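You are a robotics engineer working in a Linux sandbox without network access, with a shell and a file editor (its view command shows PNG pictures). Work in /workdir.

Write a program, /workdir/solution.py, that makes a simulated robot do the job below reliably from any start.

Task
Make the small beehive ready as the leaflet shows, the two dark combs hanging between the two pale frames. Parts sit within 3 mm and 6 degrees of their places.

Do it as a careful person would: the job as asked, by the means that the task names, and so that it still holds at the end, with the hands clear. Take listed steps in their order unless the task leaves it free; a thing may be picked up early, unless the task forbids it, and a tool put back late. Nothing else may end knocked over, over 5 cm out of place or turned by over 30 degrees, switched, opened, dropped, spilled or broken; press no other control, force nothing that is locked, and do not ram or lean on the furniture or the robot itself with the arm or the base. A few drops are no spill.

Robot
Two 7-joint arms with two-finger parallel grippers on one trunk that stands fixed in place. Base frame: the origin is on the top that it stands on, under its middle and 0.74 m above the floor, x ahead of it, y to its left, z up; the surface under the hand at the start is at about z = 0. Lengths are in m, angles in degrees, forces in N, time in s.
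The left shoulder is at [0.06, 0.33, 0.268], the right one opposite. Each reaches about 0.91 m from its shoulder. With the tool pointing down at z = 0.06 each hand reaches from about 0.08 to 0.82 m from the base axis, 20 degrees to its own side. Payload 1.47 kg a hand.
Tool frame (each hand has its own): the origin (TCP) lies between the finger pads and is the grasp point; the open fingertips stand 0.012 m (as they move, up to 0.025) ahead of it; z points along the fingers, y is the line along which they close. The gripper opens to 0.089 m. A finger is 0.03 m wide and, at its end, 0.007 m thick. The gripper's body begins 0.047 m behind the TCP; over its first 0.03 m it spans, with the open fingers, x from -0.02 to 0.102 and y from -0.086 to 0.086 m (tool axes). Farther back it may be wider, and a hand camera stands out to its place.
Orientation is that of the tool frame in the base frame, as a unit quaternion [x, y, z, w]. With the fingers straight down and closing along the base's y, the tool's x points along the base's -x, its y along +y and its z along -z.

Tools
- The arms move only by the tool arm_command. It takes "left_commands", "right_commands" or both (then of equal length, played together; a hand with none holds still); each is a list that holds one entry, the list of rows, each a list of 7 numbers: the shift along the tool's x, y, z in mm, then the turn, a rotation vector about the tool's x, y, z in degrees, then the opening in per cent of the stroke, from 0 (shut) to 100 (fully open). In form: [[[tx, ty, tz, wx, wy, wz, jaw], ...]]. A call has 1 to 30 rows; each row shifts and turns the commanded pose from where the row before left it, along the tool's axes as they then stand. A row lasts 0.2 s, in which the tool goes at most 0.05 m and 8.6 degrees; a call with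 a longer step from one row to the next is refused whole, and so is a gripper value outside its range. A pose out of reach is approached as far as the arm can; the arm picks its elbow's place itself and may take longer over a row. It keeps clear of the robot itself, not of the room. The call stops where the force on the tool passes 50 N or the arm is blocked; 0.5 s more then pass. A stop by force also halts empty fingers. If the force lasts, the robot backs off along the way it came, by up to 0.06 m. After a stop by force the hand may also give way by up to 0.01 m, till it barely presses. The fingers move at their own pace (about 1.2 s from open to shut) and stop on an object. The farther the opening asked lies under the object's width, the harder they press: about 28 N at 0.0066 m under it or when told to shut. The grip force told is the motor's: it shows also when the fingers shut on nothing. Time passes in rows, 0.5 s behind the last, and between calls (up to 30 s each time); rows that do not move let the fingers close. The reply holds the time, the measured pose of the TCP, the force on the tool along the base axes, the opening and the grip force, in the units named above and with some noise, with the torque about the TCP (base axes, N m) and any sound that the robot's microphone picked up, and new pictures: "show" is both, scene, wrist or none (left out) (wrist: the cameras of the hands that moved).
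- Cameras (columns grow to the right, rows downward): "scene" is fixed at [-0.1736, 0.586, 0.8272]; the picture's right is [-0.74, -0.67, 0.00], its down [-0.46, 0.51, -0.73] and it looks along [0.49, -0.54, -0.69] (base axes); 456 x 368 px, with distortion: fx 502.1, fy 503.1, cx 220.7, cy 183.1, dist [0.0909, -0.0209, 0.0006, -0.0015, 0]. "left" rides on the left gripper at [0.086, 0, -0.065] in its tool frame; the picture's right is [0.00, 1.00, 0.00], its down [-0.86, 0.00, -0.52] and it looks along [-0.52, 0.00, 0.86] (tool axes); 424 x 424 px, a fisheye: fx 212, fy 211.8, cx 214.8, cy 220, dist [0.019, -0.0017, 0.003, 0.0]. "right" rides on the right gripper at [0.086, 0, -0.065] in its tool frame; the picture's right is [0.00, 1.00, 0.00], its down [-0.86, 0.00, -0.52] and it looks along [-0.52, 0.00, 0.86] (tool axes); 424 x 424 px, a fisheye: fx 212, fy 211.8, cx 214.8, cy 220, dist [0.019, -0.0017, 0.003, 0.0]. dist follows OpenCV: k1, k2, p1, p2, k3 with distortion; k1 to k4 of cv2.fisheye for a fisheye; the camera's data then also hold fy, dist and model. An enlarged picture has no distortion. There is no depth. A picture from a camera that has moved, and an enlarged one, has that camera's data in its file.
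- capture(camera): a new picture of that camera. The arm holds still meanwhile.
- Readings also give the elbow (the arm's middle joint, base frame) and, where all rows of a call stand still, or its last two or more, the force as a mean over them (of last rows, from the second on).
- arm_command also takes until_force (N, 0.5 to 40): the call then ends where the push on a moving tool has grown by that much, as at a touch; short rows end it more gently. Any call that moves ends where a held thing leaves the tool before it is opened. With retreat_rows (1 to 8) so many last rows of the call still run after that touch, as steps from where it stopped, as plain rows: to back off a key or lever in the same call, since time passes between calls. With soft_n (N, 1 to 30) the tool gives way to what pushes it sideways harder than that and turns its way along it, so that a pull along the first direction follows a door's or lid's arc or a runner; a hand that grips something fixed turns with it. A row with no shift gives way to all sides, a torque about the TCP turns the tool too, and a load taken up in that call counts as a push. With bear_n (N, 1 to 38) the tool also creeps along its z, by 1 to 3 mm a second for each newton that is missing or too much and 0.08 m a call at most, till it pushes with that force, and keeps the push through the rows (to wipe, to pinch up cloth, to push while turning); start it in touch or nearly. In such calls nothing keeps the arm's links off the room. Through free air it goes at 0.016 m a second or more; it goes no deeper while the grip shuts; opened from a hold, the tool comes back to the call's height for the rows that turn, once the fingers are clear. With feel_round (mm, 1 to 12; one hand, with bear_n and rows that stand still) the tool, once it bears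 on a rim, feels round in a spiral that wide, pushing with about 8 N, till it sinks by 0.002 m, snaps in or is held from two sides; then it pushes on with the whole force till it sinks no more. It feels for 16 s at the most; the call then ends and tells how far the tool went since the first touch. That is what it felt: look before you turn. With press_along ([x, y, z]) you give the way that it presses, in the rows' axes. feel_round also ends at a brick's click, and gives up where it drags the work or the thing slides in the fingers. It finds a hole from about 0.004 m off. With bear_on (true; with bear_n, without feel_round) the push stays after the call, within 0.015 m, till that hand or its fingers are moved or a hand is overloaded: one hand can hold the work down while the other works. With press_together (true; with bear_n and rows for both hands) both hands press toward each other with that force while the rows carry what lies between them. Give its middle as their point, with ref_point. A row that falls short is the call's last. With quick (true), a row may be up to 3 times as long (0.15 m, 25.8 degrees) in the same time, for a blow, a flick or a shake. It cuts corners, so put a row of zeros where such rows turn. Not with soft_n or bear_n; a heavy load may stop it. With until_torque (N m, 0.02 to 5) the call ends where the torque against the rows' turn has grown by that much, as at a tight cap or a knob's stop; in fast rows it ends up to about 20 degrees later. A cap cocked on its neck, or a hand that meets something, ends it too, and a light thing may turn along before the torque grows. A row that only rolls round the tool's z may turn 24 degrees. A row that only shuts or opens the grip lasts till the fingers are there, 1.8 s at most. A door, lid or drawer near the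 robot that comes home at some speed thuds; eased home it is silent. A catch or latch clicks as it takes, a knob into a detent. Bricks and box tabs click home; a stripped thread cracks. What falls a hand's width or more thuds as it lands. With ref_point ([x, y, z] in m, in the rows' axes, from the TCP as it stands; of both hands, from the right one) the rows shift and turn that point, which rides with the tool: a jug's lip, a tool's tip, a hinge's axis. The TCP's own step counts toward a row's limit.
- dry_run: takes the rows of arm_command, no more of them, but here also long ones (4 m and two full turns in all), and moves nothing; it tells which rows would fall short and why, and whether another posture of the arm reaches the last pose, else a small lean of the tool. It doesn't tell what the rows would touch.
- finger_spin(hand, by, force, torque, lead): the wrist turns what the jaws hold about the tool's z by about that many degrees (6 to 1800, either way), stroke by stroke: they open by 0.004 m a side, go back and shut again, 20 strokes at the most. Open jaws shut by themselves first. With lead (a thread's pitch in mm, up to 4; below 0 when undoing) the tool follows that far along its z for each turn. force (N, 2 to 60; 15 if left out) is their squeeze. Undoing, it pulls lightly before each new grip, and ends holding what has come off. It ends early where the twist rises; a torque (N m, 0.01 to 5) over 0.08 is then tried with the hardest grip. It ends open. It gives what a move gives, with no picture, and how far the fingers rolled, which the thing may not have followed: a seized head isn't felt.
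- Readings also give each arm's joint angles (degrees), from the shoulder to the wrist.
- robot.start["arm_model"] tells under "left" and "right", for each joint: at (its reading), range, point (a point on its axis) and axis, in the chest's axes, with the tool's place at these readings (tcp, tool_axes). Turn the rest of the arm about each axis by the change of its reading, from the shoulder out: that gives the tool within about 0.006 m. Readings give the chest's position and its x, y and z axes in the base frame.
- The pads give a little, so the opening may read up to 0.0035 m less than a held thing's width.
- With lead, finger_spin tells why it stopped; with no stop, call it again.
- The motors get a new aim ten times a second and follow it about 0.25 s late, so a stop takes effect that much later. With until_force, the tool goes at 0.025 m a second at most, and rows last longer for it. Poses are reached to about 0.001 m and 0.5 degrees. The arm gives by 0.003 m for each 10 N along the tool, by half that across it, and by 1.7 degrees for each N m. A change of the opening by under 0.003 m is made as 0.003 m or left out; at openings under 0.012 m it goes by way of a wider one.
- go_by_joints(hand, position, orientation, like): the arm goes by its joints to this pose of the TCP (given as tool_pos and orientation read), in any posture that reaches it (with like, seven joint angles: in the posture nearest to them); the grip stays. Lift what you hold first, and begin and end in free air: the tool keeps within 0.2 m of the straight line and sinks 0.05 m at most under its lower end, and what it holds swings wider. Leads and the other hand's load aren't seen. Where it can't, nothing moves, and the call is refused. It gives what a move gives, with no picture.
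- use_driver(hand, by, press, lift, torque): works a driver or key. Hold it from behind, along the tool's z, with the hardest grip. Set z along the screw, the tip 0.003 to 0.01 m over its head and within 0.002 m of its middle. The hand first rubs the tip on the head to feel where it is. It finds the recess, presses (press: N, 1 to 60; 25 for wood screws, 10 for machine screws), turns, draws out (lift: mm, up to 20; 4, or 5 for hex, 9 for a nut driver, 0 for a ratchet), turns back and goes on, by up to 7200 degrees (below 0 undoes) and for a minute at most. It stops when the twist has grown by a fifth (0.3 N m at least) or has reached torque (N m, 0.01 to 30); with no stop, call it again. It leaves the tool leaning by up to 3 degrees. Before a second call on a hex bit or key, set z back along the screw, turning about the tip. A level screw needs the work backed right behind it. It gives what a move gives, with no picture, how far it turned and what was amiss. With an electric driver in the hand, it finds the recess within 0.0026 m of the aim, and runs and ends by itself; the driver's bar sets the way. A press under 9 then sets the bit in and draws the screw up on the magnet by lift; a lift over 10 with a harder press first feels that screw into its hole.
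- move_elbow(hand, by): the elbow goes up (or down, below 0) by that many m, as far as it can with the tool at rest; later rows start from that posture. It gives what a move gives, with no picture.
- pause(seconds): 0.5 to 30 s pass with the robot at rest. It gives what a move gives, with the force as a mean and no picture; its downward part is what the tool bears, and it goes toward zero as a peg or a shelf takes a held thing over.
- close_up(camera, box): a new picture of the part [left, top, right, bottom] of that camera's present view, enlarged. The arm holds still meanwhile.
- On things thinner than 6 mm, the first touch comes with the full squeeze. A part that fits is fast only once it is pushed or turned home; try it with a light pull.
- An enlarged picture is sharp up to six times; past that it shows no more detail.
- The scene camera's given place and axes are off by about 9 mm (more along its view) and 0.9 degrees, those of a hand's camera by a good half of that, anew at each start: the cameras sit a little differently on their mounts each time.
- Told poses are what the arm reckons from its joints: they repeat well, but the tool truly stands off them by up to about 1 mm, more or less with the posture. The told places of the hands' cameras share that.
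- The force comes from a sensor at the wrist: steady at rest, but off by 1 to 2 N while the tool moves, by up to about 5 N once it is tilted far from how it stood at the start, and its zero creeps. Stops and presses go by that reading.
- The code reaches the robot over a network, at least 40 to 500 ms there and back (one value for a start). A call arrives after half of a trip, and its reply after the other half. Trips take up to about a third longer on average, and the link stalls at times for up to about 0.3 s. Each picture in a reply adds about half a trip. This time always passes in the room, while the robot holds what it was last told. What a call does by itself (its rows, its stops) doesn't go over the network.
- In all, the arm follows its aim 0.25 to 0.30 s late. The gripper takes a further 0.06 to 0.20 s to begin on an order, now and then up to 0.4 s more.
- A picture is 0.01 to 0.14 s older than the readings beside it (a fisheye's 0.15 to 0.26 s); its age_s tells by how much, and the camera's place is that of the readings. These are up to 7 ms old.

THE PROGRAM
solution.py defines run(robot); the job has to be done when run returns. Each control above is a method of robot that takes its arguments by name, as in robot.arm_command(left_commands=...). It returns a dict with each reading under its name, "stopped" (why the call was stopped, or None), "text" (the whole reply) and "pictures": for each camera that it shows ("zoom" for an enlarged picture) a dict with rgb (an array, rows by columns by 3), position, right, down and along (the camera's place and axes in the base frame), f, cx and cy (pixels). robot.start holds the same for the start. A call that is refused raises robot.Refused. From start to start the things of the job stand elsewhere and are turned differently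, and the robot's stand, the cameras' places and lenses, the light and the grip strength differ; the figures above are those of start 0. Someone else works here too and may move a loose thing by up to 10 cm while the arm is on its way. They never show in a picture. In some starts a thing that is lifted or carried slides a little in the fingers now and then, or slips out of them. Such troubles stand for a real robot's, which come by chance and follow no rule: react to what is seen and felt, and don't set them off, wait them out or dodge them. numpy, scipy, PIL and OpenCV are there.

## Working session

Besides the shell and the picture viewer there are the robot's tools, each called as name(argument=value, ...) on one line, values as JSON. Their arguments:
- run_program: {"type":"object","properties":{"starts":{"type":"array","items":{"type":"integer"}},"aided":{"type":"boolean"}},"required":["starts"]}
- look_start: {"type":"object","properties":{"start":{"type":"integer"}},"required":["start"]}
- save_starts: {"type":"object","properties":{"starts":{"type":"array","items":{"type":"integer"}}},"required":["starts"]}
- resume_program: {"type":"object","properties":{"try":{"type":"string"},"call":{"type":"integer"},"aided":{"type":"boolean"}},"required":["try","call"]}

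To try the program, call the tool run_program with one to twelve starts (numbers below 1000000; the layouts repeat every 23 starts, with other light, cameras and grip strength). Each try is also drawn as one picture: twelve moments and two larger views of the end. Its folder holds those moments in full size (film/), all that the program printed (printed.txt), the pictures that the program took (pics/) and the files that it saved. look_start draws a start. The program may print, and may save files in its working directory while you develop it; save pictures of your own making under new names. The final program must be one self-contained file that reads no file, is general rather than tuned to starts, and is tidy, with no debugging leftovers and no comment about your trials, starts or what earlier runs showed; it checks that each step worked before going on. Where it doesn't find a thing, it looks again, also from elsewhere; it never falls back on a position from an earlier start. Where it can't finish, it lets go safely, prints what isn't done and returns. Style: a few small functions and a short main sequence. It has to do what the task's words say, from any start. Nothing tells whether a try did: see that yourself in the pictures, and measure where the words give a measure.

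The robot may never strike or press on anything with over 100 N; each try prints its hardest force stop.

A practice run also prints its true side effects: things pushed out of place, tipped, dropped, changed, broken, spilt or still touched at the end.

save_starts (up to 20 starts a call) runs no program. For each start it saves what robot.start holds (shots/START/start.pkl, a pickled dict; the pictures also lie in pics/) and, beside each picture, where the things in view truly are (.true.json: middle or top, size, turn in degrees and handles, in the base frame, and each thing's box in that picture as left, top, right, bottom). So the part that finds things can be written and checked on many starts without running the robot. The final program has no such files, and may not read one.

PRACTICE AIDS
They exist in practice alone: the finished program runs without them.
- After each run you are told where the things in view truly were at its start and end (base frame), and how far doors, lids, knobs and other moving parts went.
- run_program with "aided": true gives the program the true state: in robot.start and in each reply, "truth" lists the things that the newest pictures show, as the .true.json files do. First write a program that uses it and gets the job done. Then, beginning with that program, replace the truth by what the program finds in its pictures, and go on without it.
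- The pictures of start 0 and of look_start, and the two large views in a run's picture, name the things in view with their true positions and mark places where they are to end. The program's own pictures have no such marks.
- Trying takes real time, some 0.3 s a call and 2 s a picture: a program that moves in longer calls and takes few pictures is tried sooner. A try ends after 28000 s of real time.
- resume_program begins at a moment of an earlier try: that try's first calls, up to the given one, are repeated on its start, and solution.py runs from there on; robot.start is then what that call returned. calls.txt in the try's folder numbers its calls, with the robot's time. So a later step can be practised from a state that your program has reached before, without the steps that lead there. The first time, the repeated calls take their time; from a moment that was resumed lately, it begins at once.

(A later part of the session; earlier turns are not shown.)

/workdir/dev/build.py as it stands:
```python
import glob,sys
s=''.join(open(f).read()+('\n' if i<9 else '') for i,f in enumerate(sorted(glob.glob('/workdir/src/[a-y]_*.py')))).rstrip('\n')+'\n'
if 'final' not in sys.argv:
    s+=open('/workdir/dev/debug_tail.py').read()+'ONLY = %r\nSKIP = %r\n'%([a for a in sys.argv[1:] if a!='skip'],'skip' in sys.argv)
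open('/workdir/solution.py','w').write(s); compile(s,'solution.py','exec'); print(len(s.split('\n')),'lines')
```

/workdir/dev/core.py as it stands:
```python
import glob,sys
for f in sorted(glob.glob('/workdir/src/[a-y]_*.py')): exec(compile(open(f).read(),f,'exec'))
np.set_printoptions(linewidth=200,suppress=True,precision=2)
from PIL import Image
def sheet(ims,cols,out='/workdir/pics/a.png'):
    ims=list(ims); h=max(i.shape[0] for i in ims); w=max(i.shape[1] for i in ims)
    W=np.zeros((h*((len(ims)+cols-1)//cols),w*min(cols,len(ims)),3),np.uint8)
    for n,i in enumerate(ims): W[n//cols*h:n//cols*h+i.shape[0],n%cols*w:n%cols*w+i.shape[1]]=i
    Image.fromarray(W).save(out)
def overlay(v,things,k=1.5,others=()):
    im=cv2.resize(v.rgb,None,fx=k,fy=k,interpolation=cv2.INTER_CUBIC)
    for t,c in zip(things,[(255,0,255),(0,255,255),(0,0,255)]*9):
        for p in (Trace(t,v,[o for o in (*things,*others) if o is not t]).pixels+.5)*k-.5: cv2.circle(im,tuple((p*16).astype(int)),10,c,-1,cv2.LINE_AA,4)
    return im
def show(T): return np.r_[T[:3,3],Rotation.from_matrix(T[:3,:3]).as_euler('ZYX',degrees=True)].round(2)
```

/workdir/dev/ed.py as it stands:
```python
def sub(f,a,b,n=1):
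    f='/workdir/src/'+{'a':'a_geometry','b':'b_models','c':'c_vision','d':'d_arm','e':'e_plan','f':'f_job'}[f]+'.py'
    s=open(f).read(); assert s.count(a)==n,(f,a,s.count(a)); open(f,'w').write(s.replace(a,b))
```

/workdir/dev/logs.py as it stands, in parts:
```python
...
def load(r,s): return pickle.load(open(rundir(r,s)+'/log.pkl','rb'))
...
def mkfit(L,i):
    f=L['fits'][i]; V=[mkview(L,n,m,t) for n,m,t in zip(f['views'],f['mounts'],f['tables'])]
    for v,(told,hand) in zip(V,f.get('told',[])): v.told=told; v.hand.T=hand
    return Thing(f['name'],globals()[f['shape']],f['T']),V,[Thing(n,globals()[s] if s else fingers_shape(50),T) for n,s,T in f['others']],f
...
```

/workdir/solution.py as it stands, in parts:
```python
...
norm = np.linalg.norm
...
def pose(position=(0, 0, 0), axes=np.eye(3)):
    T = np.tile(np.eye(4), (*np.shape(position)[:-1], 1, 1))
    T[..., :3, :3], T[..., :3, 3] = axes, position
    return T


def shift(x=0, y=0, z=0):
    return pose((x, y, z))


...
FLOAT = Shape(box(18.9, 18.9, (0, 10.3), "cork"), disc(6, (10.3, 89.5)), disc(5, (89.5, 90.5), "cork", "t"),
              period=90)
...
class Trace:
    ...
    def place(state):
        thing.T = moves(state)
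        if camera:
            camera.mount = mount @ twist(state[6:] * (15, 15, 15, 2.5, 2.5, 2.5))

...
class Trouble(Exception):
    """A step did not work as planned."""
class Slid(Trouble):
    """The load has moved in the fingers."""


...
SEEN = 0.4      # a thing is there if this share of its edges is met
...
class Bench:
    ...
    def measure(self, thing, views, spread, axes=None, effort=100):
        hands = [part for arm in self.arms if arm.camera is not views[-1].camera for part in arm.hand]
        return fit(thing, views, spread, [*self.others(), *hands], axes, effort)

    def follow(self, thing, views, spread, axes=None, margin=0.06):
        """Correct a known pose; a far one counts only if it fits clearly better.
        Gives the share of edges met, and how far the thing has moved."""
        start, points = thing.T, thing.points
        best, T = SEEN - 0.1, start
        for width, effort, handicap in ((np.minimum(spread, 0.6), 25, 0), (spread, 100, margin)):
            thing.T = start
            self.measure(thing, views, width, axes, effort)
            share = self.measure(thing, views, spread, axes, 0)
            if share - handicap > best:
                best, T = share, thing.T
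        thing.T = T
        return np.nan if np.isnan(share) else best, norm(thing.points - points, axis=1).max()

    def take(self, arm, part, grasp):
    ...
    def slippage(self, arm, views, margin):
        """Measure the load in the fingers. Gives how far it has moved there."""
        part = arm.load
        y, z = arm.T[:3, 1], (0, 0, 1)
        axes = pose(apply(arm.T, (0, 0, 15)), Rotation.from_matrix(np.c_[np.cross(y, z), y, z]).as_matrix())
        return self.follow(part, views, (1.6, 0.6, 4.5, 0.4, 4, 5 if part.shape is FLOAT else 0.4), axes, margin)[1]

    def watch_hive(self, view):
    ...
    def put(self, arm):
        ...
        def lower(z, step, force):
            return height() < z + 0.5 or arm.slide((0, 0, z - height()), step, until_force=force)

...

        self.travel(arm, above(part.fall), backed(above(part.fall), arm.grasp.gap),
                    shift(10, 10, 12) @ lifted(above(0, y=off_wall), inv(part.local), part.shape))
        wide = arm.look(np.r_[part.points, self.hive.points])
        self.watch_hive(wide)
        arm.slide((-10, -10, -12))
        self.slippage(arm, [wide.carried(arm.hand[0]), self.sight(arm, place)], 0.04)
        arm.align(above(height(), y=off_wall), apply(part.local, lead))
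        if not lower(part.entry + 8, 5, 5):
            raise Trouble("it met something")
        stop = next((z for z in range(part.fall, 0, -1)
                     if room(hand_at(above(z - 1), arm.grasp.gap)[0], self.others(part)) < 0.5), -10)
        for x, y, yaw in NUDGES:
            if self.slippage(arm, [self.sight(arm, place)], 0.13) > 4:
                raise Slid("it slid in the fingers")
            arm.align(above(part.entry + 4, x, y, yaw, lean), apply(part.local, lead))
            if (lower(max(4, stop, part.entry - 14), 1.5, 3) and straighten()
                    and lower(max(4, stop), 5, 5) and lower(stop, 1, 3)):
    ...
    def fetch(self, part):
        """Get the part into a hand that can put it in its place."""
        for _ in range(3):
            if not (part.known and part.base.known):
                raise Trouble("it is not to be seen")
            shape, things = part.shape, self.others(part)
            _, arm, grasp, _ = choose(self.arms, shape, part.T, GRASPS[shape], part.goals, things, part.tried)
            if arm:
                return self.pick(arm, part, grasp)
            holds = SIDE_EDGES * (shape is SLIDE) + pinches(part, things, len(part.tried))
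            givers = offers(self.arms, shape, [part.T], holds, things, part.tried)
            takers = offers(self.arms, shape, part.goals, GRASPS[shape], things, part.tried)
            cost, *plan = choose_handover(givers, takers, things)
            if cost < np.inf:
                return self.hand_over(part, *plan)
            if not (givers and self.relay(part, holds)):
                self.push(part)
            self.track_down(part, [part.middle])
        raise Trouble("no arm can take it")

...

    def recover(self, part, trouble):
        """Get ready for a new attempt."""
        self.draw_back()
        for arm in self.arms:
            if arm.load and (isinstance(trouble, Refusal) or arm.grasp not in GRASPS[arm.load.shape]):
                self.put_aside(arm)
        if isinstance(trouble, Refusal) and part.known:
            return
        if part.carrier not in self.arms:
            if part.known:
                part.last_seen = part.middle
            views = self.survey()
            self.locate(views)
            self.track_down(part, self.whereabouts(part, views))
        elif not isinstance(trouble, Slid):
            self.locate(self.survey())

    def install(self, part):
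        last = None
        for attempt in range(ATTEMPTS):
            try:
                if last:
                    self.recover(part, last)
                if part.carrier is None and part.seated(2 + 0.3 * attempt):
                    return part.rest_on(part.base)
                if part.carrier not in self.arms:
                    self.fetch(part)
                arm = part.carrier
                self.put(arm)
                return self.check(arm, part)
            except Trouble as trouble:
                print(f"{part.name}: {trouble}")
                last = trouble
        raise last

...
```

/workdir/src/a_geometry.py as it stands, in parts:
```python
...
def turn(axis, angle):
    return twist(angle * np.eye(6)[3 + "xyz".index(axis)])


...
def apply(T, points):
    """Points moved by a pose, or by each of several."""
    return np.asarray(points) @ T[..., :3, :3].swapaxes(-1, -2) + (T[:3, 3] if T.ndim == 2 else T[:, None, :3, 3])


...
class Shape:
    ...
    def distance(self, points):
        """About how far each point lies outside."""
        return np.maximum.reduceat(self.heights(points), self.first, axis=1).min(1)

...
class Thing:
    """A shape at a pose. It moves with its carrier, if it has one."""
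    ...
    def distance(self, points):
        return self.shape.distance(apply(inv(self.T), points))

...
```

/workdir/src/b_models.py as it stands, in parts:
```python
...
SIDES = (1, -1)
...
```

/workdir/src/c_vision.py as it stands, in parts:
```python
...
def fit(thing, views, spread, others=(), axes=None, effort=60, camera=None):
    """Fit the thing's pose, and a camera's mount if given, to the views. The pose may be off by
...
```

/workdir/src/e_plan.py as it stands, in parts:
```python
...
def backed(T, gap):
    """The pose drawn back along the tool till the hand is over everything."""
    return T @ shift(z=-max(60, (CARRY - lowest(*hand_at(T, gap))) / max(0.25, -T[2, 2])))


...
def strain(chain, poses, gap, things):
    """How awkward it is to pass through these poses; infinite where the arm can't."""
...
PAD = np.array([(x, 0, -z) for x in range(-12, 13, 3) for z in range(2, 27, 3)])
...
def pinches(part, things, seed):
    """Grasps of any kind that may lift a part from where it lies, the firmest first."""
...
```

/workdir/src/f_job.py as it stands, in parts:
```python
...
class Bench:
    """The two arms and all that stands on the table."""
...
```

```bash
cd /workdir/dev; cat > /tmp/e.py <<'E'
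from ed import sub
sub('f','''    def follow(self, thing, views, spread, axes=None, margin=0.06):
        """Correct a known pose; a far one counts only if it fits clearly better.
        Gives the share of edges met, and how far the thing has moved."""
        start, points = thing.T, thing.points
        best, T = SEEN - 0.1, start
        for width, effort, handicap in ((np.minimum(spread, 0.6), 25, 0), (spread, 100, margin)):
            thing.T = start
            self.measure(thing, views, width, axes, effort)
            share = self.measure(thing, views, spread, axes, 0)
            if share - handicap > best:
                best, T = share, thing.T
        thing.T = T
        return np.nan if np.isnan(share) else best, norm(thing.points - points, axis=1).max()
''','''    def follow(self, thing, views, spread, axes=None, margin=0.06, sags=(0,)):
        """Correct a known pose. A far one, sought round the pose lowered by each of sags, counts only
        if it fits better by the margin. Gives the share of edges met, and how far the thing has moved."""
        start, points, shares = thing.T, thing.points, []
        best = SEEN - 0.1, SEEN - 0.1, start
        tries = (0, np.minimum(spread, 0.6), 25, 0), *[(sag, spread, 100, margin) for sag in sags]
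        for sag, width, effort, handicap in tries:
            thing.T = shift(z=-sag) @ start
            self.measure(thing, views, width, axes, effort)
            shares.append(self.measure(thing, views, spread, axes, 0))
            if shares[-1] - handicap > best[0]:
                best = shares[-1] - handicap, shares[-1], thing.T
        _, share, thing.T = best
        return np.nan if np.isnan(shares[1]) else share, norm(thing.points - points, axis=1).max()
''')
sub('f','''        return self.follow(part, views, (1.6, 0.6, 4.5, 0.4, 4, 5 if part.shape is FLOAT else 0.4), axes, margin)[1]
''','''        spread = 1.6, 0.6, 4.5, 0.4, 4, 5 if part.shape is FLOAT else 0.4
        return self.follow(part, views, spread, axes, margin, sags=(0, 14))[1]
''')
sub('f','''        if not lower(part.entry + 8, 5, 5):
            raise Trouble("it met something")''','''        if not lower(part.entry + 8, 5, 5):
            raise Slid("it met something")''')
sub('d','''    """The load has moved in the fingers."""''','''    """The load seems to have moved in the fingers."""''')
sub('f','''    def recover(self, part, trouble):
        """Get ready for a new attempt."""''','''    def recover(self, part, trouble, attempt):
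        """Get ready for a new attempt."""''')
sub('f','''        elif not isinstance(trouble, Slid):''','''        elif attempt % 2 == 0 or not isinstance(trouble, Slid):''')
sub('f','''                    self.recover(part, last)''','''                    self.recover(part, last, attempt)''')
sub('f','''        """Get the part into a hand that can put it in its place."""
        for _ in range(3):''','''        """Get the part into a hand that can put it in its place."""
        for _ in range(4):''')
E
./py /tmp/e.py; python3 build.py final; awk 'length>120{print FILENAME":"FNR": "length}' ../src/*; python3 -m pyflakes ../solution.py 2>&1 | head; cat > /tmp/u.py <<'E'
import re,collections
s=open('/workdir/solution.py').read()
c=collections.Counter(re.findall(r'[A-Za-z_]\w*',s))
for n in set(re.findall(r'(?:def|class) (\w+)',s))|set(re.findall(r'^([A-Z_]+)\b',s,re.M))|set(re.findall(r'self\.(\w+)',s))|{'suppress','cached_property','lru_cache','cycle','islice','permutations','product','least_squares','ConvexHull'}:
    if c[n]<2: print(n)
E
python3 /tmp/u.py; grep -l "DROP queen excluder\|queen excluder.*slipped" ../runs/0[23]*/log.txt ../runs/0[23]*/printed.txt
```

```text
1702 lines
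../src/c_vision.py:394: 123
../src/e_plan.py:183: 121
../src/e_plan.py:191: 122
../src/e_plan.py:194: 127
../src/e_plan.py:280: 122
python3.13: No module named pyflakes
run
../runs/034_start116/printed.txt
```

```bash
cd /workdir/runs; for r in 02[0-9] 03[0-9]; do for f in ${r}_start*/printed.txt; do grep -H "slipped\|Stopped\|not where\|grip missed" $f; done; done 2>/dev/null | cut -c1-130 | sed 's/.printed.txt//' | uniq -c | tail -90; ls -d 0[23]*_start* | cut -c1-3 | uniq -c | tr '\n' ' '
```

```text
      5 020_start1:comb: the grip missed
      5 020_start10:comb: the grip missed
      6 020_start2:comb: the grip missed
      5 020_start3:comb: the grip missed
      4 020_start5:comb: the grip missed
      4 020_start8:comb: the grip missed
      1 022_start15:entrance slide: it slipped out of the fingers
      1 022_start15:entrance slide: the grip missed
      1 022_start15:Stopped: the right arm refused to move: it found no way there; nothing moved. Not done: crown board, feed 
      1 022_start17:Stopped: the right arm refused to move: it found no way there; nothing moved. Not done: queen excluder, fe
      1 022_start20:Stopped: the right arm refused to move: it found no way there; nothing moved. Not done: queen excluder, fe
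      1 022_start21:pale frame: it slipped out of the fingers
      1 022_start21:pale frame: it is not where it was
      1 022_start21:pale frame: the grip missed
      3 022_start21:pale frame: it is not where it was
      1 022_start21:Stopped: it is not where it was. Not done: pale frame, entrance slide, crown board, feed bung, queen cage,
      1 022_start7:float: it slipped out of the fingers
      3 022_start7:float: it is not where it was
      1 022_start7:Stopped: it is not where it was. Not done: float, pale frame, comb, comb, pale frame, entrance slide, crown
      1 024_start20:Stopped: no arm can reach it. Not done: entrance slide
      1 024_start6:Stopped: no arm can reach it. Not done: entrance slide
      1 025_start11:feeder trough: it slipped out of the fingers
      1 025_start12:feed bung: it is not where it was
      1 025_start14:queen cage: it slipped out of the fingers
      3 025_start14:queen cage: it is not where it was
      1 025_start14:Stopped: it is not where it was. Not done: queen cage, roof
      1 025_start16:crown board: it is not where it was
      1 025_start18:Stopped: the right arm has no free way. Not done: entrance slide, crown board, feed bung, queen cage, roof
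      1 025_start2:float: it slipped out of the fingers
      1 025_start2:pale frame: it slipped out of the fingers
      2 025_start2:pale frame: the grip missed
      1 025_start2:pale frame: it is not where it was
      1 025_start2:Stopped: it is not where it was. Not done: pale frame, entrance slide, crown board, feed bung, queen cage, 
      5 027_start33:feed bung: it is not where it was
      1 027_start33:Stopped: it is not where it was. Not done: feed bung, queen cage, roof
      1 027_start35:float: it slipped out of the fingers
      1 027_start35:Stopped: no arm can reach it. Not done: float, pale frame, comb, comb, pale frame, entrance slide, crown b
      1 027_start37:comb: it slipped out of the fingers
      2 027_start37:comb: the grip missed
      5 027_start40:queen excluder: it is not where it was
      1 027_start40:Stopped: it is not where it was. Not done: queen excluder, feeder trough, float, float, pale frame, comb, 
      1 027_start45:Stopped: the left arm has no free way. Not done: entrance slide, crown board, feed bung, queen cage, roof
      1 028_start50:roof it slipped out of the fingers
      1 028_start51:pale frame it is not where it was
      1 028_start55:crown board it slipped out of the fingers
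      1 029_start49:roof: it slipped out of the fingers
      1 029_start59:comb: it slipped out of the fingers
      5 029_start59:comb: it is not where it was
      1 029_start59:Stopped: it is not where it was. Not done: comb, comb, pale frame, entrance slide, crown board, feed bung,
      1 029_start62:queen cage: it slipped out of the fingers
      2 029_start62:queen cage: it is not where it was
      1 029_start62:Stopped: it is not where it was. Not done: queen cage, roof
      1 029_start63:float: it is not where it was
      1 029_start63:Stopped: it is not where it was. Not done: float, pale frame, comb, comb, pale frame, entrance slide, crow
      1 029_start77:comb: it slipped out of the fingers
      2 029_start77:comb: it is not where it was
      2 029_start77:comb: the grip missed
      1 029_start77:comb: it is not where it was
      1 029_start77:Stopped: it is not where it was. Not done: comb, comb, pale frame, entrance slide, crown board, feed bung,
      1 030_start21:entrance slide: it slipped out of the fingers
      1 030_start21:Stopped: it is not to be seen. Not done: entrance slide
      1 030_start52:Stopped: no arm can take it. Not done: entrance slide
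      1 030_start53:Stopped: the right arm can't reach there. Not done: entrance slide
      1 030_start68:Stopped: no arm can take it. Not done: entrance slide
      1 033_start102:feed bung: it is not where it was
      1 033_start103:crown board: it is not where it was
      1 033_start106:Stopped: it is not to be seen. Not done: crown board, feed bung, queen cage, roof
      1 033_start107:feeder trough: it slipped out of the fingers
      1 033_start107:comb: it slipped out of the fingers
      1 033_start110:feeder trough: it slipped out of the fingers
      1 033_start110:crown board: it is not where it was
      1 033_start110:Stopped: no arm can reach it. Not done: queen cage, roof
      1 034_start113:feed bung: it slipped out of the fingers
      1 034_start115:crown board: it slipped out of the fingers
      1 034_start115:feed bung: it slipped out of the fingers
      1 034_start116:queen excluder: it slipped out of the fingers
      1 034_start116:Stopped: it is not to be seen. Not done: queen excluder, feeder trough, float, float, pale frame, comb, c
      1 034_start119:comb: it slipped out of the fingers
      1 034_start120:pale frame: it slipped out of the fingers
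      1 034_start122:comb: it slipped out of the fingers
      6 020       1 021       8 022       1 023       4 024      12 025       1 026      12 027       8 028      12 029       6 030       4 031      12 032      12 033      12 034 
```

```bash
cd /workdir/dev; cat > /tmp/e.py <<'E'
from ed import sub
sub('c','''        self.likely = np.maximum(self.odds + 0.1, 0.001) ** 2 / (0.1 + norm((self.points - centre)[:, :2], axis=1) / reach)
''','''        remoteness = norm((self.points - centre)[:, :2], axis=1) / reach
        self.likely = np.maximum(self.odds + 0.1, 0.001) ** 2 / (0.1 + remoteness)
''')
sub('e','''        y = np.r_[-side[1], side[0], 0] / norm(side) if random.random() < 0.7 else np.array([0, 0, random.choice(SIDES)])
''','''        y = np.r_[-side[1], side[0], 0] / norm(side) if random.random() < 0.7 else np.r_[0, 0, random.choice(SIDES)]
''')
sub('e','''        touch = PAD[np.max([shape.distance(apply(tips, PAD + (0, s * (width / 2 - 0.6), 0))) for s in SIDES], axis=0) < 0]
''','''        pads = [apply(tips, PAD + (0, s * (width / 2 - 0.6), 0)) for s in SIDES]
        touch = PAD[np.maximum(*map(shape.distance, pads)) < 0]
''')
sub('e','''            cost = 30 + 4 * lever + 200 / len(touch) + abs(lean) / 2 + 60 * (1 - norm(np.cross(y, part.T[2, :3]))) - 2 * margin
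''','''            slant = 1 - norm(np.cross(y, part.T[2, :3]))
            cost = 30 + 4 * lever + 200 / len(touch) + abs(lean) / 2 + 60 * slant - 2 * margin
''')
sub('e','''                    cost += base + strain(arm.chain, [backed(T, 0), *steps[::2] @ T, backed(steps[-1] @ T, 0)], 0, things)
''','''                    path = backed(T, 0), *steps[::2] @ T, backed(steps[-1] @ T, 0)
                    cost += base + strain(arm.chain, path, 0, things)
''')
E
./py /tmp/e.py; awk 'length>120{print FILENAME":"FNR": "length}' ../src/*; cat > /tmp/t.py <<'E'
from logs import *
import time,resource
L=load(34,120)
class R: pass
b=Bench.__new__(Bench)
th,V,others,f=mkfit(L,49)
b.things=others+[th]; b.arms=[]
t=time.process_time()
print(b.follow(th,V,L['fits'][50]['spread'],f['axes'],0.04,(0,14)) if not setattr(th,'T',f['T0']) else 0, th.middle, time.process_time()-t)
th,V,others,f=mkfit(L,0); th.T=f['T0']; t=time.process_time()
print(f['name'],f['effort'],fit(th,V,f['spread'],others,f['axes'],f['effort']),f['share'],time.process_time()-t)
print(resource.getrusage(0).ru_maxrss/1e3,'MB')
p=Thing('x',FLOAT,shift(400,0,19)@turn('x',100)); print(len(pinches(p,[],0)))
E
./py /tmp/t.py; python3 build.py
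```

```text
(np.float64(0.8162059020087816), np.float64(21.487656766228625)) [ 332.55 -143.48  182.34] 0.9088911419999999
hive 300 0.7888346673122159 0.7888346673122159 0.6686325169999998
221.312 MB
224
1816 lines
```

run_program(starts=[123,124,125,126,127,128,129,130,131,132,133,134], aided=true)

```text
start 123: the program ran to its end; ended at 919 s after 554 calls; force stops 0; side effects: none; picture: runs/035_start123/film.png
truly, at the start (base frame, m): hive box middle [0.278, -0.025, 0.06], turned 4.0 degrees; foundation frame middle [0.29, 0.199, 0.062], turned -103.0 degrees; comb frame middle [0.308, 0.277, 0.062], turned -103.0 degrees; comb frame middle [0.282, 0.16, 0.062], turned -103.0 degrees; foundation frame middle [0.299, 0.238, 0.062], turned -103.0 degrees; queen excluder middle [0.319, 0.323, 0.061], turned -103.0 degrees; entrance slide middle [0.329, 0.485, 0.005], turned -140.0 degrees; feeder trough middle [0.224, 0.48, 0.049], turned -54.0 degrees; cork float middle [0.473, -0.006, 0.045], turned -124.0 degrees; cork float middle [0.465, 0.204, 0.045], turned -60.0 degrees; crown board middle [0.287, -0.286, 0.012], turned -89.0 degrees; queen cage middle [0.108, -0.446, 0.027], turned 50.0 degrees; feed bung middle [0.117, -0.216, 0.01], turned -89.0 degrees; hive roof middle [0.468, -0.302, 0.029], turned -90.0 degrees; frame holder middle [0.304, 0.257, 0.051], turned -103.0 degrees; leaflet middle [0.643, 0.099, 0.133], turned -89.0 degrees
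truly, at the end (base frame, m): hive box middle [0.278, -0.025, 0.06], turned 4.0 degrees; foundation frame middle [0.193, -0.015, 0.066], turned 4.0 degrees; comb frame middle [0.265, -0.011, 0.066], turned -176.0 degrees; comb frame middle [0.229, -0.013, 0.066], turned -176.0 degrees; foundation frame middle [0.3, -0.009, 0.066], turned 4.0 degrees; queen excluder middle [0.325, -0.007, 0.061], turned -176.0 degrees; entrance slide middle [0.242, -0.091, 0.042], turned 4.0 degrees; feeder trough middle [0.358, -0.004, 0.061], turned -176.0 degrees; cork float middle [0.357, 0.021, 0.061], turned -86.0 degrees; cork float middle [0.359, -0.03, 0.061], turned 4.0 degrees; crown board middle [0.278, -0.009, 0.124], turned 4.0 degrees; feed bung middle [0.359, -0.004, 0.123], turned 33.0 degrees; hive roof middle [0.277, -0.009, 0.135], turned -176.0 degrees

start 124: the program ran to its end; ended at 992 s after 572 calls; force stops 0; side effects: none; picture: runs/035_start124/film.png
truly, at the start (base frame, m): hive box middle [0.262, -0.207, 0.06], turned 90.0 degrees; foundation frame middle [0.146, 0.012, 0.062], turned -97.0 degrees; comb frame middle [0.155, 0.091, 0.062], turned -97.0 degrees; comb frame middle [0.142, -0.028, 0.062], turned -97.0 degrees; foundation frame middle [0.151, 0.052, 0.062], turned -97.0 degrees; queen excluder middle [0.161, 0.139, 0.061], turned -97.0 degrees; entrance slide middle [0.51, 0.05, 0.005], turned 37.0 degrees; feeder trough middle [0.396, 0.025, 0.049], turned 21.0 degrees; cork float middle [0.473, -0.155, 0.045], turned -108.0 degrees; cork float middle [0.268, 0.267, 0.045], turned 87.0 degrees; crown board middle [0.194, -0.466, 0.012], turned -91.0 degrees; queen cage middle [0.124, -0.615, 0.027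], turned -68.0 degrees; feed bung middle [0.412, -0.696, 0.01], turned 55.0 degrees; hive roof middle [0.498, -0.488, 0.029], turned -89.0 degrees; leaflet middle [0.674, -0.074, 0.133], turned -100.0 degrees; cage holder middle [0.282, -0.645, 0.025], turned -90.0 degrees
truly, at the end (base frame, m): hive box middle [0.262, -0.207, 0.06], turned 90.0 degrees; foundation frame middle [0.247, -0.292, 0.066], turned -90.0 degrees; comb frame middle [0.247, -0.22, 0.066], turned 90.0 degrees; comb frame middle [0.247, -0.257, 0.066], turned -90.0 degrees; foundation frame middle [0.248, -0.183, 0.066], turned -90.0 degrees; queen excluder middle [0.248, -0.159, 0.061], turned -90.0 degrees; entrance slide middle [0.325, -0.247, 0.042], turned 89.0 degrees; feeder trough middle [0.247, -0.126, 0.061], turned 89.0 degrees; cork float middle [0.223, -0.126, 0.061], turned 94.0 degrees; cork float middle [0.272, -0.126, 0.061], turned 179.0 degrees; crown board middle [0.247, -0.207, 0.124], turned 89.0 degrees; queen cage middle [0.247, -0.237, 0.106], turned 15.0 degrees; hive roof middle [0.247, -0.208, 0.135], turned 89.0 degrees; cage holder middle [0.282, -0.645, 0.025], turned -90.0 degrees

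start 125: the program ran to its end; ended at 925 s after 542 calls; force stops 0; side effects: none; picture: runs/035_start125/film.png
truly, at the start (base frame, m): hive box middle [0.345, -0.215, 0.06], turned -170.0 degrees; foundation frame middle [0.213, 0.004, 0.062], turned -74.0 degrees; comb frame middle [0.191, 0.081, 0.062], turned -74.0 degrees; comb frame middle [0.224, -0.035, 0.062], turned -74.0 degrees; foundation frame middle [0.202, 0.042, 0.062], turned -74.0 degrees; queen excluder middle [0.178, 0.127, 0.061], turned -74.0 degrees; entrance slide middle [0.464, 0.229, 0.005], turned -141.0 degrees; feeder trough middle [0.46, 0.022, 0.049], turned -176.0 degrees; cork float middle [0.475, -0.071, 0.045], turned 99.0 degrees; cork float middle [0.175, 0.281, 0.045], turned 47.0 degrees; crown board middle [0.275, -0.49, 0.012], turned -90.0 degrees; queen cage middle [0.242, -0.67, 0.027], turned -75.0 degrees; feed bung middle [0.11, -0.518, 0.01], turned 7.0 degrees; hive roof middle [0.447, -0.528, 0.029], turned -86.0 degrees; frame holder middle [0.197, 0.061, 0.051], turned -74.0 degrees; leaflet middle [0.689, -0.191, 0.133], turned -90.0 degrees
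truly, at the end (base frame, m): hive box middle [0.344, -0.215, 0.06], turned -170.0 degrees; foundation frame middle [0.431, -0.214, 0.066], turned -171.0 degrees; comb frame middle [0.395, -0.221, 0.066], turned -171.0 degrees; comb frame middle [0.359, -0.226, 0.066], turned -170.0 degrees; foundation frame middle [0.324, -0.234, 0.066], turned 10.0 degrees; queen excluder middle [0.3, -0.238, 0.061], turned -170.0 degrees; entrance slide middle [0.374, -0.145, 0.042], turned -170.0 degrees; feeder trough middle [0.267, -0.243, 0.061], turned 9.0 degrees; cork float middle [0.271, -0.268, 0.061], turned -170.0 degrees; cork float middle [0.262, -0.216, 0.061], turned -170.0 degrees; crown board middle [0.347, -0.229, 0.124], turned -170.0 degrees; queen cage middle [0.378, -0.223, 0.106], turned 115.0 degrees; feed bung middle [0.267, -0.242, 0.123], turned 81.0 degrees; hive roof middle [0.347, -0.229, 0.135], turned 10.0 degrees; cage holder middle [0.282, -0.645, 0.025], turned -90.0 degrees

start 126: the program ran to its end; ended at 924 s after 555 calls; force stops 0; side effects: none; picture: runs/035_start126/film.png
truly, at the start (base frame, m): hive box middle [0.328, 0.115, 0.06], turned -13.0 degrees; foundation frame middle [0.268, 0.317, 0.062], turned -77.0 degrees; comb frame middle [0.25, 0.395, 0.062], turned -77.0 degrees; comb frame middle [0.276, 0.278, 0.062], turned -77.0 degrees; foundation frame middle [0.259, 0.356, 0.062], turned -77.0 degrees; queen excluder middle [0.24, 0.442, 0.061], turned -77.0 degrees; entrance slide middle [0.371, 0.559, 0.005], turned -12.0 degrees; feeder trough middle [0.409, 0.471, 0.049], turned 93.0 degrees; cork float middle [0.463, 0.355, 0.045], turned -109.0 degrees; cork float middle [0.471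, 0.285, 0.045], turned 59.0 degrees; crown board middle [0.281, -0.172, 0.012], turned -90.0 degrees; queen cage middle [0.359, -0.406, 0.027], turned 88.0 degrees; feed bung middle [0.126, -0.064, 0.01], turned 168.0 degrees; hive roof middle [0.518, -0.157, 0.029], turned -168.0 degrees; leaflet middle [0.651, 0.187, 0.133], turned -88.0 degrees
truly, at the end (base frame, m): hive box middle [0.328, 0.115, 0.06], turned -13.0 degrees; comb frame middle [0.284, 0.14, 0.066], turned -12.0 degrees; foundation frame middle [0.249, 0.147, 0.066], turned 167.0 degrees; entrance slide middle [0.275, 0.062, 0.042], turned -13.0 degrees; feeder trough middle [0.412, 0.111, 0.061], turned 167.0 degrees; cork float middle [0.418, 0.136, 0.061], turned 77.0 degrees; crown board middle [0.331, 0.129, 0.124], turned -13.0 degrees; feed bung middle [0.412, 0.112, 0.123], turned 151.0 degrees; hive roof middle [0.332, 0.13, 0.135], turned 167.0 degrees; cherry jar middle [0.265, -1.04, 0.041], turned -10.0 degrees

start 127: the program ran to its end; ended at 1196 s after 693 calls; force stops 0; side effects: none; picture: runs/035_start127/film.png
truly, at the start (base frame, m): hive box middle [0.246, 0.094, 0.06], turned -28.0 degrees; foundation frame middle [0.335, 0.336, 0.062], turned -87.0 degrees; comb frame middle [0.331, 0.416, 0.062], turned -87.0 degrees; comb frame middle [0.337, 0.296, 0.062], turned -87.0 degrees; foundation frame middle [0.333, 0.376, 0.062], turned -87.0 degrees; queen excluder middle [0.329, 0.464, 0.061], turned -87.0 degrees; entrance slide middle [0.305, 0.586, 0.005], turned -132.0 degrees; feeder trough middle [0.467, 0.09, 0.049], turned 143.0 degrees; cork float middle [0.167, 0.438, 0.045], turned -81.0 degrees; cork float middle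 [0.475, 0.488, 0.045], turned 148.0 degrees; crown board middle [0.275, -0.19, 0.012], turned -90.0 degrees; queen cage middle [0.116, -0.216, 0.027], turned 128.0 degrees; feed bung middle [0.27, -0.41, 0.01], turned -114.0 degrees; hive roof middle [0.457, -0.209, 0.029], turned -100.0 degrees; frame holder middle [0.332, 0.396, 0.051], turned -87.0 degrees; leaflet middle [0.649, 0.236, 0.133], turned -89.0 degrees
truly, at the end (base frame, m): hive box middle [0.247, 0.093, 0.06], turned -28.0 degrees; foundation frame middle [0.274, 0.096, 0.066], turned -28.0 degrees; comb frame middle [0.243, 0.113, 0.066], turned -28.0 degrees; comb frame middle [0.21, 0.129, 0.066], turned -28.0 degrees; foundation frame middle [0.178, 0.145, 0.066], turned -28.0 degrees; entrance slide middle [0.181, 0.056, 0.042], turned -28.0 degrees; feeder trough middle [0.327, 0.068, 0.061], turned 152.0 degrees; cork float middle [0.317, 0.046, 0.061], turned -28.0 degrees; crown board middle [0.254, 0.107, 0.124], turned -28.0 degrees; queen cage middle [0.227, 0.122, 0.106], turned 133.0 degrees; feed bung middle [0.327, 0.069, 0.123], turned -108.0 degrees; hive roof middle [0.255, 0.106, 0.135], turned 152.0 degrees; cherry jar middle [0.265, -1.04, 0.041], turned -10.0 degrees
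float: it slipped out of the fingers
float: it slipped out of the fingers

start 128: the program ran to its end; ended at 1311 s after 772 calls; force stops 0; side effects: none; picture: runs/035_start128/film.png
truly, at the start (base frame, m): hive box middle [0.248, 0.117, 0.06], turned 25.0 degrees; foundation frame middle [0.274, 0.362, 0.062], turned -73.0 degrees; comb frame middle [0.25, 0.439, 0.062], turned -73.0 degrees; comb frame middle [0.285, 0.324, 0.062], turned -73.0 degrees; foundation frame middle [0.262, 0.401, 0.062], turned -73.0 degrees; queen excluder middle [0.236, 0.485, 0.061], turned -73.0 degrees; entrance slide middle [0.53, 0.446, 0.005], turned 165.0 degrees; feeder trough middle [0.461, 0.342, 0.049], turned -14.0 degrees; cork float middle [0.437, 0.625, 0.045], turned 128.0 degrees; cork float middle [0.566, 0.536, 0.045], turned -16.0 degrees; crown board middle [0.285, -0.186, 0.012], turned -83.0 degrees; queen cage middle [0.154, -0.081, 0.027], turned -46.0 degrees; feed bung middle [0.166, -0.192, 0.01], turned 112.0 degrees; hive roof middle [0.466, -0.198, 0.029], turned -86.0 degrees; frame holder middle [0.256, 0.42, 0.051], turned -73.0 degrees
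truly, at the end (base frame, m): hive box middle [0.248, 0.117, 0.06], turned 25.0 degrees; comb frame middle [0.198, 0.11, 0.066], turned -155.0 degrees; feeder trough middle [0.316, 0.164, 0.061], turned -155.0 degrees; cork float middle [0.327, 0.141, 0.061], turned 25.0 degrees; crown board middle [0.242, 0.131, 0.124], turned 25.0 degrees; feed bung middle [0.315, 0.164, 0.123], turned -77.0 degrees; hive roof middle [0.241, 0.13, 0.135], turned -155.0 degrees; cherry jar middle [0.265, -1.04, 0.041], turned -10.0 degrees
float: it slipped out of the fingers
comb: it slipped out of the fingers
entrance slide: it slipped out of the fingers
crown board: it slid in the fingers

start 129: the program ran to its end; ended at 1382 s after 718 calls; force stops 0; side effects: none; picture: runs/035_start129/film.png
truly, at the start (base frame, m): hive box middle [0.298, 0.058, 0.06], turned -176.0 degrees; foundation frame middle [0.263, 0.336, 0.062], turned -114.0 degrees; comb frame middle [0.296, 0.409, 0.062], turned -114.0 degrees; comb frame middle [0.246, 0.299, 0.062], turned -114.0 degrees; foundation frame middle [0.28, 0.372, 0.062], turned -114.0 degrees; queen excluder middle [0.316, 0.452, 0.061], turned -114.0 degrees; entrance slide middle [0.474, 0.471, 0.005], turned -54.0 degrees; feeder trough middle [0.47, 0.314, 0.049], turned 129.0 degrees; cork float middle [0.492, 0.412, 0.045], turned 9.0 degrees; cork float middle [0.328, 0.618, 0.045], turned 97.0 degrees; crown board middle [0.17, -0.15, 0.012], turned -4.0 degrees; queen cage middle [0.479, -0.398, 0.027], turned 30.0 degrees; feed bung middle [0.292, -0.257, 0.018], turned -17.0 degrees; hive roof middle [0.498, -0.194, 0.029], turned -89.0 degrees; frame holder middle [0.288,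 0.39, 0.051], turned -114.0 degrees; leaflet middle [0.655, 0.192, 0.133], turned -93.0 degrees
truly, at the end (base frame, m): hive box middle [0.298, 0.058, 0.06], turned -176.0 degrees; comb frame middle [0.348, 0.048, 0.066], turned -177.0 degrees; entrance slide middle [0.334, 0.124, 0.042], turned -176.0 degrees; feeder trough middle [0.218, 0.038, 0.061], turned -176.0 degrees; cork float middle [0.219, 0.012, 0.061], turned 4.0 degrees; crown board middle [0.299, 0.043, 0.124], turned -176.0 degrees; queen cage middle [0.33, 0.044, 0.106], turned 58.0 degrees; feed bung middle [0.218, 0.037, 0.123], turned 137.0 degrees; hive roof middle [0.299, 0.044, 0.135], turned 4.0 degrees; cherry jar middle [0.265, -1.04, 0.041], turned -10.0 degrees
crown board: it is not where it was
feed bung: the left arm did not reach its place
feed bung: the left arm did not reach its place

start 130: the program ran to its end; ended at 1118 s after 595 calls; force stops 0; side effects: none; picture: runs/035_start130/film.png
truly, at the start (base frame, m): hive box middle [0.261, -0.145, 0.06], turned -10.0 degrees; foundation frame middle [0.258, 0.06, 0.062], turned -85.0 degrees; comb frame middle [0.251, 0.14, 0.062], turned -85.0 degrees; comb frame middle [0.261, 0.021, 0.062], turned -85.0 degrees; foundation frame middle [0.255, 0.1, 0.062], turned -85.0 degrees; queen excluder middle [0.247, 0.188, 0.061], turned -85.0 degrees; entrance slide middle [0.217, 0.322, 0.005], turned -85.0 degrees; feeder trough middle [0.393, 0.041, 0.049], turned -171.0 degrees; cork float middle [0.067, 0.124, 0.045], turned 75.0 degrees; cork float middle [0.392, 0.261, 0.045], turned -87.0 degrees; crown board middle [0.218, -0.439, 0.012], turned -88.0 degrees; queen cage middle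 [0.244, -0.65, 0.027], turned 4.0 degrees; feed bung middle [0.017, -0.526, 0.01], turned -41.0 degrees; hive roof middle [0.422, -0.513, 0.029], turned 77.0 degrees; frame holder middle [0.253, 0.12, 0.051], turned -85.0 degrees; leaflet middle [0.586, -0.06, 0.133], turned -79.0 degrees
truly, at the end (base frame, m): hive box middle [0.262, -0.145, 0.06], turned -10.0 degrees; foundation frame middle [0.287, -0.135, 0.066], turned 170.0 degrees; comb frame middle [0.216, -0.121, 0.066], turned -10.0 degrees; comb frame middle [0.252, -0.129, 0.066], turned -10.0 degrees; foundation frame middle [0.181, -0.116, 0.066], turned 170.0 degrees; queen excluder middle [0.312, -0.139, 0.061], turned -10.0 degrees; entrance slide middle [0.211, -0.2, 0.042], turned -10.0 degrees; feeder trough middle [0.344, -0.145, 0.061], turned 170.0 degrees; cork float middle [0.339, -0.171, 0.061], turned -10.0 degrees; cork float middle [0.348, -0.121, 0.061], turned -100.0 degrees; crown board middle [0.263, -0.13, 0.124], turned -10.0 degrees; queen cage middle [0.232, -0.125, 0.106], turned 146.0 degrees; hive roof middle [0.263, -0.129, 0.135], turned -10.0 degrees; cage holder middle [0.232, -0.595, 0.025], turned -90.0 degrees

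start 131: the program ran to its end; ended at 1686 s after 800 calls; force stops 0; side effects: none; picture: runs/035_start131/film.png
truly, at the start (base frame, m): hive box middle [0.321, -0.018, 0.06], turned -1.0 degrees; foundation frame middle [0.243, 0.16, 0.062], turned -82.0 degrees; comb frame middle [0.231, 0.239, 0.062], turned -82.0 degrees; comb frame middle [0.249, 0.12, 0.062], turned -82.0 degrees; foundation frame middle [0.237, 0.199, 0.062], turned -82.0 degrees; queen excluder middle [0.224, 0.286, 0.061], turned -82.0 degrees; entrance slide middle [0.459, 0.131, 0.005], turned 41.0 degrees; feeder trough middle [0.326, 0.457, 0.049], turned 46.0 degrees; cork float middle [0.439, 0.254, 0.045], turned -157.0 degrees; cork float middle [0.355, 0.368, 0.045], turned -90.0 degrees; crown board middle [0.263, -0.266, 0.012], turned -87.0 degrees; queen cage middle [0.177, -0.527, 0.027], turned 155.0 degrees; feed bung middle [0.178, -0.443, 0.01], turned 110.0 degrees; hive roof middle [0.538, -0.327, 0.029], turned -168.0 degrees; frame holder middle [0.234, 0.219, 0.051], turned -82.0 degrees; leaflet middle [0.615, 0.058, 0.133], turned -89.0 degrees
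truly, at the end (base frame, m): hive box middle [0.321, -0.018, 0.06], turned -1.0 degrees; foundation frame middle [0.344, -0.004, 0.066], turned -1.0 degrees; comb frame middle [0.273, -0.003, 0.066], turned -1.0 degrees; comb frame middle [0.309, -0.003, 0.066], turned 179.0 degrees; foundation frame middle [0.237, -0.001, 0.066], turned 179.0 degrees; queen excluder middle [0.37, -0.003, 0.061], turned -1.0 degrees; entrance slide middle [0.281, -0.081, 0.042], turned -1.0 degrees; feeder trough middle [0.402, -0.004, 0.061], turned -1.0 degrees; cork float middle [0.404, 0.021, 0.061], turned 179.0 degrees; cork float middle [0.402, -0.029, 0.061], turned -91.0 degrees; crown board middle [0.263, -0.266, 0.012], turned -87.0 degrees; queen cage middle [0.177, -0.527, 0.027], turned 155.0 degrees; feed bung middle [0.178, -0.443, 0.01], turned 110.0 degrees; hive roof middle [0.538, -0.327, 0.029], turned -168.0 degrees
entrance slide: it slipped out of the fingers
entrance slide: it is not to be seen
entrance slide: it is not to be seen
entrance slide: it is not to be seen
entrance slide: it is not to be seen
entrance slide: it is not to be seen
entrance slide: it is not to be seen
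entrance slide: it is not to be seen
Stopped: it is not to be seen. Not done: entrance slide, crown board, feed bung, queen cage, roof

start 132: the program ran to its end; ended at 2682 s after 1210 calls; force stops 0; side effects: none; picture: runs/035_start132/film.png
truly, at the start (base frame, m): hive box middle [0.226, -0.253, 0.06], turned -90.0 degrees; foundation frame middle [0.171, -0.035, 0.062], turned -74.0 degrees; comb frame middle [0.149, 0.042, 0.062], turned -74.0 degrees; comb frame middle [0.182, -0.073, 0.062], turned -74.0 degrees; foundation frame middle [0.16, 0.004, 0.062], turned -74.0 degrees; queen excluder middle [0.135, 0.088, 0.061], turned -74.0 degrees; entrance slide middle [0.137, 0.183, 0.005], turned -138.0 degrees; feeder trough middle [0.445, -0.258, 0.049], turned 126.0 degrees; cork float middle [0.41, -0.085, 0.045], turned -148.0 degrees; cork float middle [0.319, 0.093, 0.045], turned 50.0 degrees; crown board middle [0.174, -0.48, 0.012], turned -172.0 degrees; queen cage middle [0.155, -0.616, 0.027], turned -17.0 degrees; feed bung middle [0.264, -0.767, 0.01], turned -128.0 degrees; hive roof middle [0.42, -0.596, 0.029], turned 84.0 degrees; cage holder middle [0.232, -0.695, 0.025], turned -90.0 degrees; leaflet middle [0.621, -0.192, 0.133], turned -92.0 degrees
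truly, at the end (base frame, m): hive box middle [0.226, -0.253, 0.06], turned -90.0 degrees; foundation frame middle [0.24, -0.168, 0.066], turned -90.0 degrees; comb frame middle [0.24, -0.204, 0.066], turned -90.0 degrees; comb frame middle [0.241, -0.241, 0.066], turned -90.0 degrees; foundation frame middle [0.24, -0.276, 0.066], turned -90.0 degrees; queen excluder middle [0.241, -0.301, 0.061], turned -90.0 degrees; entrance slide middle [0.369, 0.0, 0.009], turned -143.0 degrees; feeder trough middle [0.241, -0.334, 0.061], turned 90.0 degrees; cork float middle [0.266, -0.335, 0.061], turned 179.0 degrees; cork float middle [0.215, -0.333, 0.061], turned 89.0 degrees; crown board middle [0.174, -0.48, 0.012], turned -172.0 degrees; queen cage middle [0.155, -0.616, 0.027], turned -17.0 degrees; feed bung middle [0.264, -0.767, 0.01], turned -128.0 degrees; hive roof middle [0.42, -0.596, 0.029], turned 84.0 degrees; cage holder middle [0.232, -0.695, 0.025], turned -90.0 degrees
entrance slide: the right arm did not reach its place
entrance slide: the right arm did not reach its place
entrance slide: the right arm did not reach its place
entrance slide: it slipped out of the fingers
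entrance slide: it is not where it was
entrance slide: no arm can take it
entrance slide: it slipped out of the fingers
entrance slide: no arm can take it
Stopped: no arm can take it. Not done: entrance slide, crown board, feed bung, queen cage, roof

start 133: the program ran to its end; ended at 1001 s after 612 calls; force stops 0; side effects: none; picture: runs/035_start133/film.png
truly, at the start (base frame, m): hive box middle [0.337, -0.234, 0.06], turned -9.0 degrees; foundation frame middle [0.257, -0.036, 0.062], turned -93.0 degrees; comb frame middle [0.261, 0.044, 0.062], turned -93.0 degrees; comb frame middle [0.255, -0.076, 0.062], turned -93.0 degrees; foundation frame middle [0.259, 0.004, 0.062], turned -93.0 degrees; queen excluder middle [0.264, 0.092, 0.061], turned -93.0 degrees; entrance slide middle [0.271, 0.207, 0.005], turned -64.0 degrees; feeder trough middle [0.414, 0.037, 0.049], turned 18.0 degrees; cork float middle [0.091, -0.156, 0.045], turned 56.0 degrees; cork float middle [0.084, -0.041, 0.045], turned -86.0 degrees; crown board middle [0.079, -0.492, 0.012], turned -4.0 degrees; queen cage middle [0.168, -0.376, 0.027], turned -99.0 degrees; feed bung middle [0.273, -0.752, 0.01], turned 143.0 degrees; hive roof middle [0.405, -0.607, 0.029], turned 89.0 degrees; cage holder middle [0.232, -0.695, 0.025], turned -90.0 degrees; frame holder middle [0.26, 0.024, 0.051], turned -93.0 degrees
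truly, at the end (base frame, m): hive box middle [0.336, -0.231, 0.06], turned -9.0 degrees; foundation frame middle [0.361, -0.222, 0.066], turned -9.0 degrees; comb frame middle [0.326, -0.215, 0.066], turned -10.0 degrees; comb frame middle [0.289, -0.209, 0.066], turned -10.0 degrees; foundation frame middle [0.255, -0.203, 0.066], turned 170.0 degrees; queen excluder middle [0.385, -0.224, 0.061], turned -9.0 degrees; entrance slide middle [0.286, -0.288, 0.042], turned -9.0 degrees; feeder trough middle [0.419, -0.23, 0.061], turned -9.0 degrees; cork float middle [0.416, -0.257, 0.061], turned -99.0 degrees; cork float middle [0.424, -0.205, 0.061], turned -9.0 degrees; crown board middle [0.337, -0.218, 0.124], turned -9.0 degrees; queen cage middle [0.307, -0.214, 0.106], turned 7.0 degrees; feed bung middle [0.419, -0.231, 0.123], turned -20.0 degrees; hive roof middle [0.338, -0.217, 0.135], turned 170.0 degrees; cage holder middle [0.232, -0.695, 0.025], turned -90.0 degrees
float: the right arm has no free way
crown board: it is not where it was

start 134: the program ran to its end; ended at 1452 s after 829 calls; force stops 0; side effects: none; picture: runs/035_start134/film.png
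truly, at the start (base frame, m): hive box middle [0.326, -0.095, 0.06], turned 165.0 degrees; foundation frame middle [0.265, 0.101, 0.062], turned -91.0 degrees; comb frame middle [0.266, 0.181, 0.062], turned -91.0 degrees; comb frame middle [0.264, 0.061, 0.062], turned -91.0 degrees; foundation frame middle [0.265, 0.141, 0.062], turned -91.0 degrees; queen excluder middle [0.267, 0.229, 0.061], turned -91.0 degrees; entrance slide middle [0.421, 0.353, 0.005], turned 104.0 degrees; feeder trough middle [0.467, 0.099, 0.049], turned 114.0 degrees; cork float middle [0.075, 0.087, 0.045], turned 80.0 degrees; cork float middle [0.293, 0.428, 0.045], turned 141.0 degrees; crown board middle [0.22, -0.36, 0.012], turned 91.0 degrees; queen cage middle [0.379, -0.594, 0.027], turned -91.0 degrees; feed bung middle [0.345, -0.443, 0.01], turned -164.0 degrees; hive roof middle [0.507, -0.409, 0.029], turned -77.0 degrees; frame holder middle [0.266, 0.161, 0.051], turned -91.0 degrees; leaflet middle [0.664, 0.04, 0.133], turned -82.0 degrees
truly, at the end (base frame, m): hive box middle [0.326, -0.096, 0.06], turned 165.0 degrees; foundation frame middle [0.3, -0.104, 0.066], turned 165.0 degrees; comb frame middle [0.37, -0.123, 0.066], turned 165.0 degrees; comb frame middle [0.335, -0.113, 0.066], turned 165.0 degrees; foundation frame middle [0.406, -0.131, 0.066], turned 165.0 degrees; queen excluder middle [0.277, -0.097, 0.061], turned -15.0 degrees; entrance slide middle [0.382, -0.045, 0.042], turned 165.0 degrees; feeder trough middle [0.244, -0.089, 0.061], turned 165.0 degrees; cork float middle [0.251, -0.066, 0.061], turned 165.0 degrees; cork float middle [0.238, -0.114, 0.061], turned -104.0 degrees; queen cage middle [0.354, -0.118, 0.106], turned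 70.0 degrees; feed bung middle [0.246, -0.088, 0.123], turned 0.0 degrees; hive roof middle [0.324, -0.109, 0.135], turned -15.0 degrees
crown board: it slipped out of the fingers
crown board: it would not go in
```

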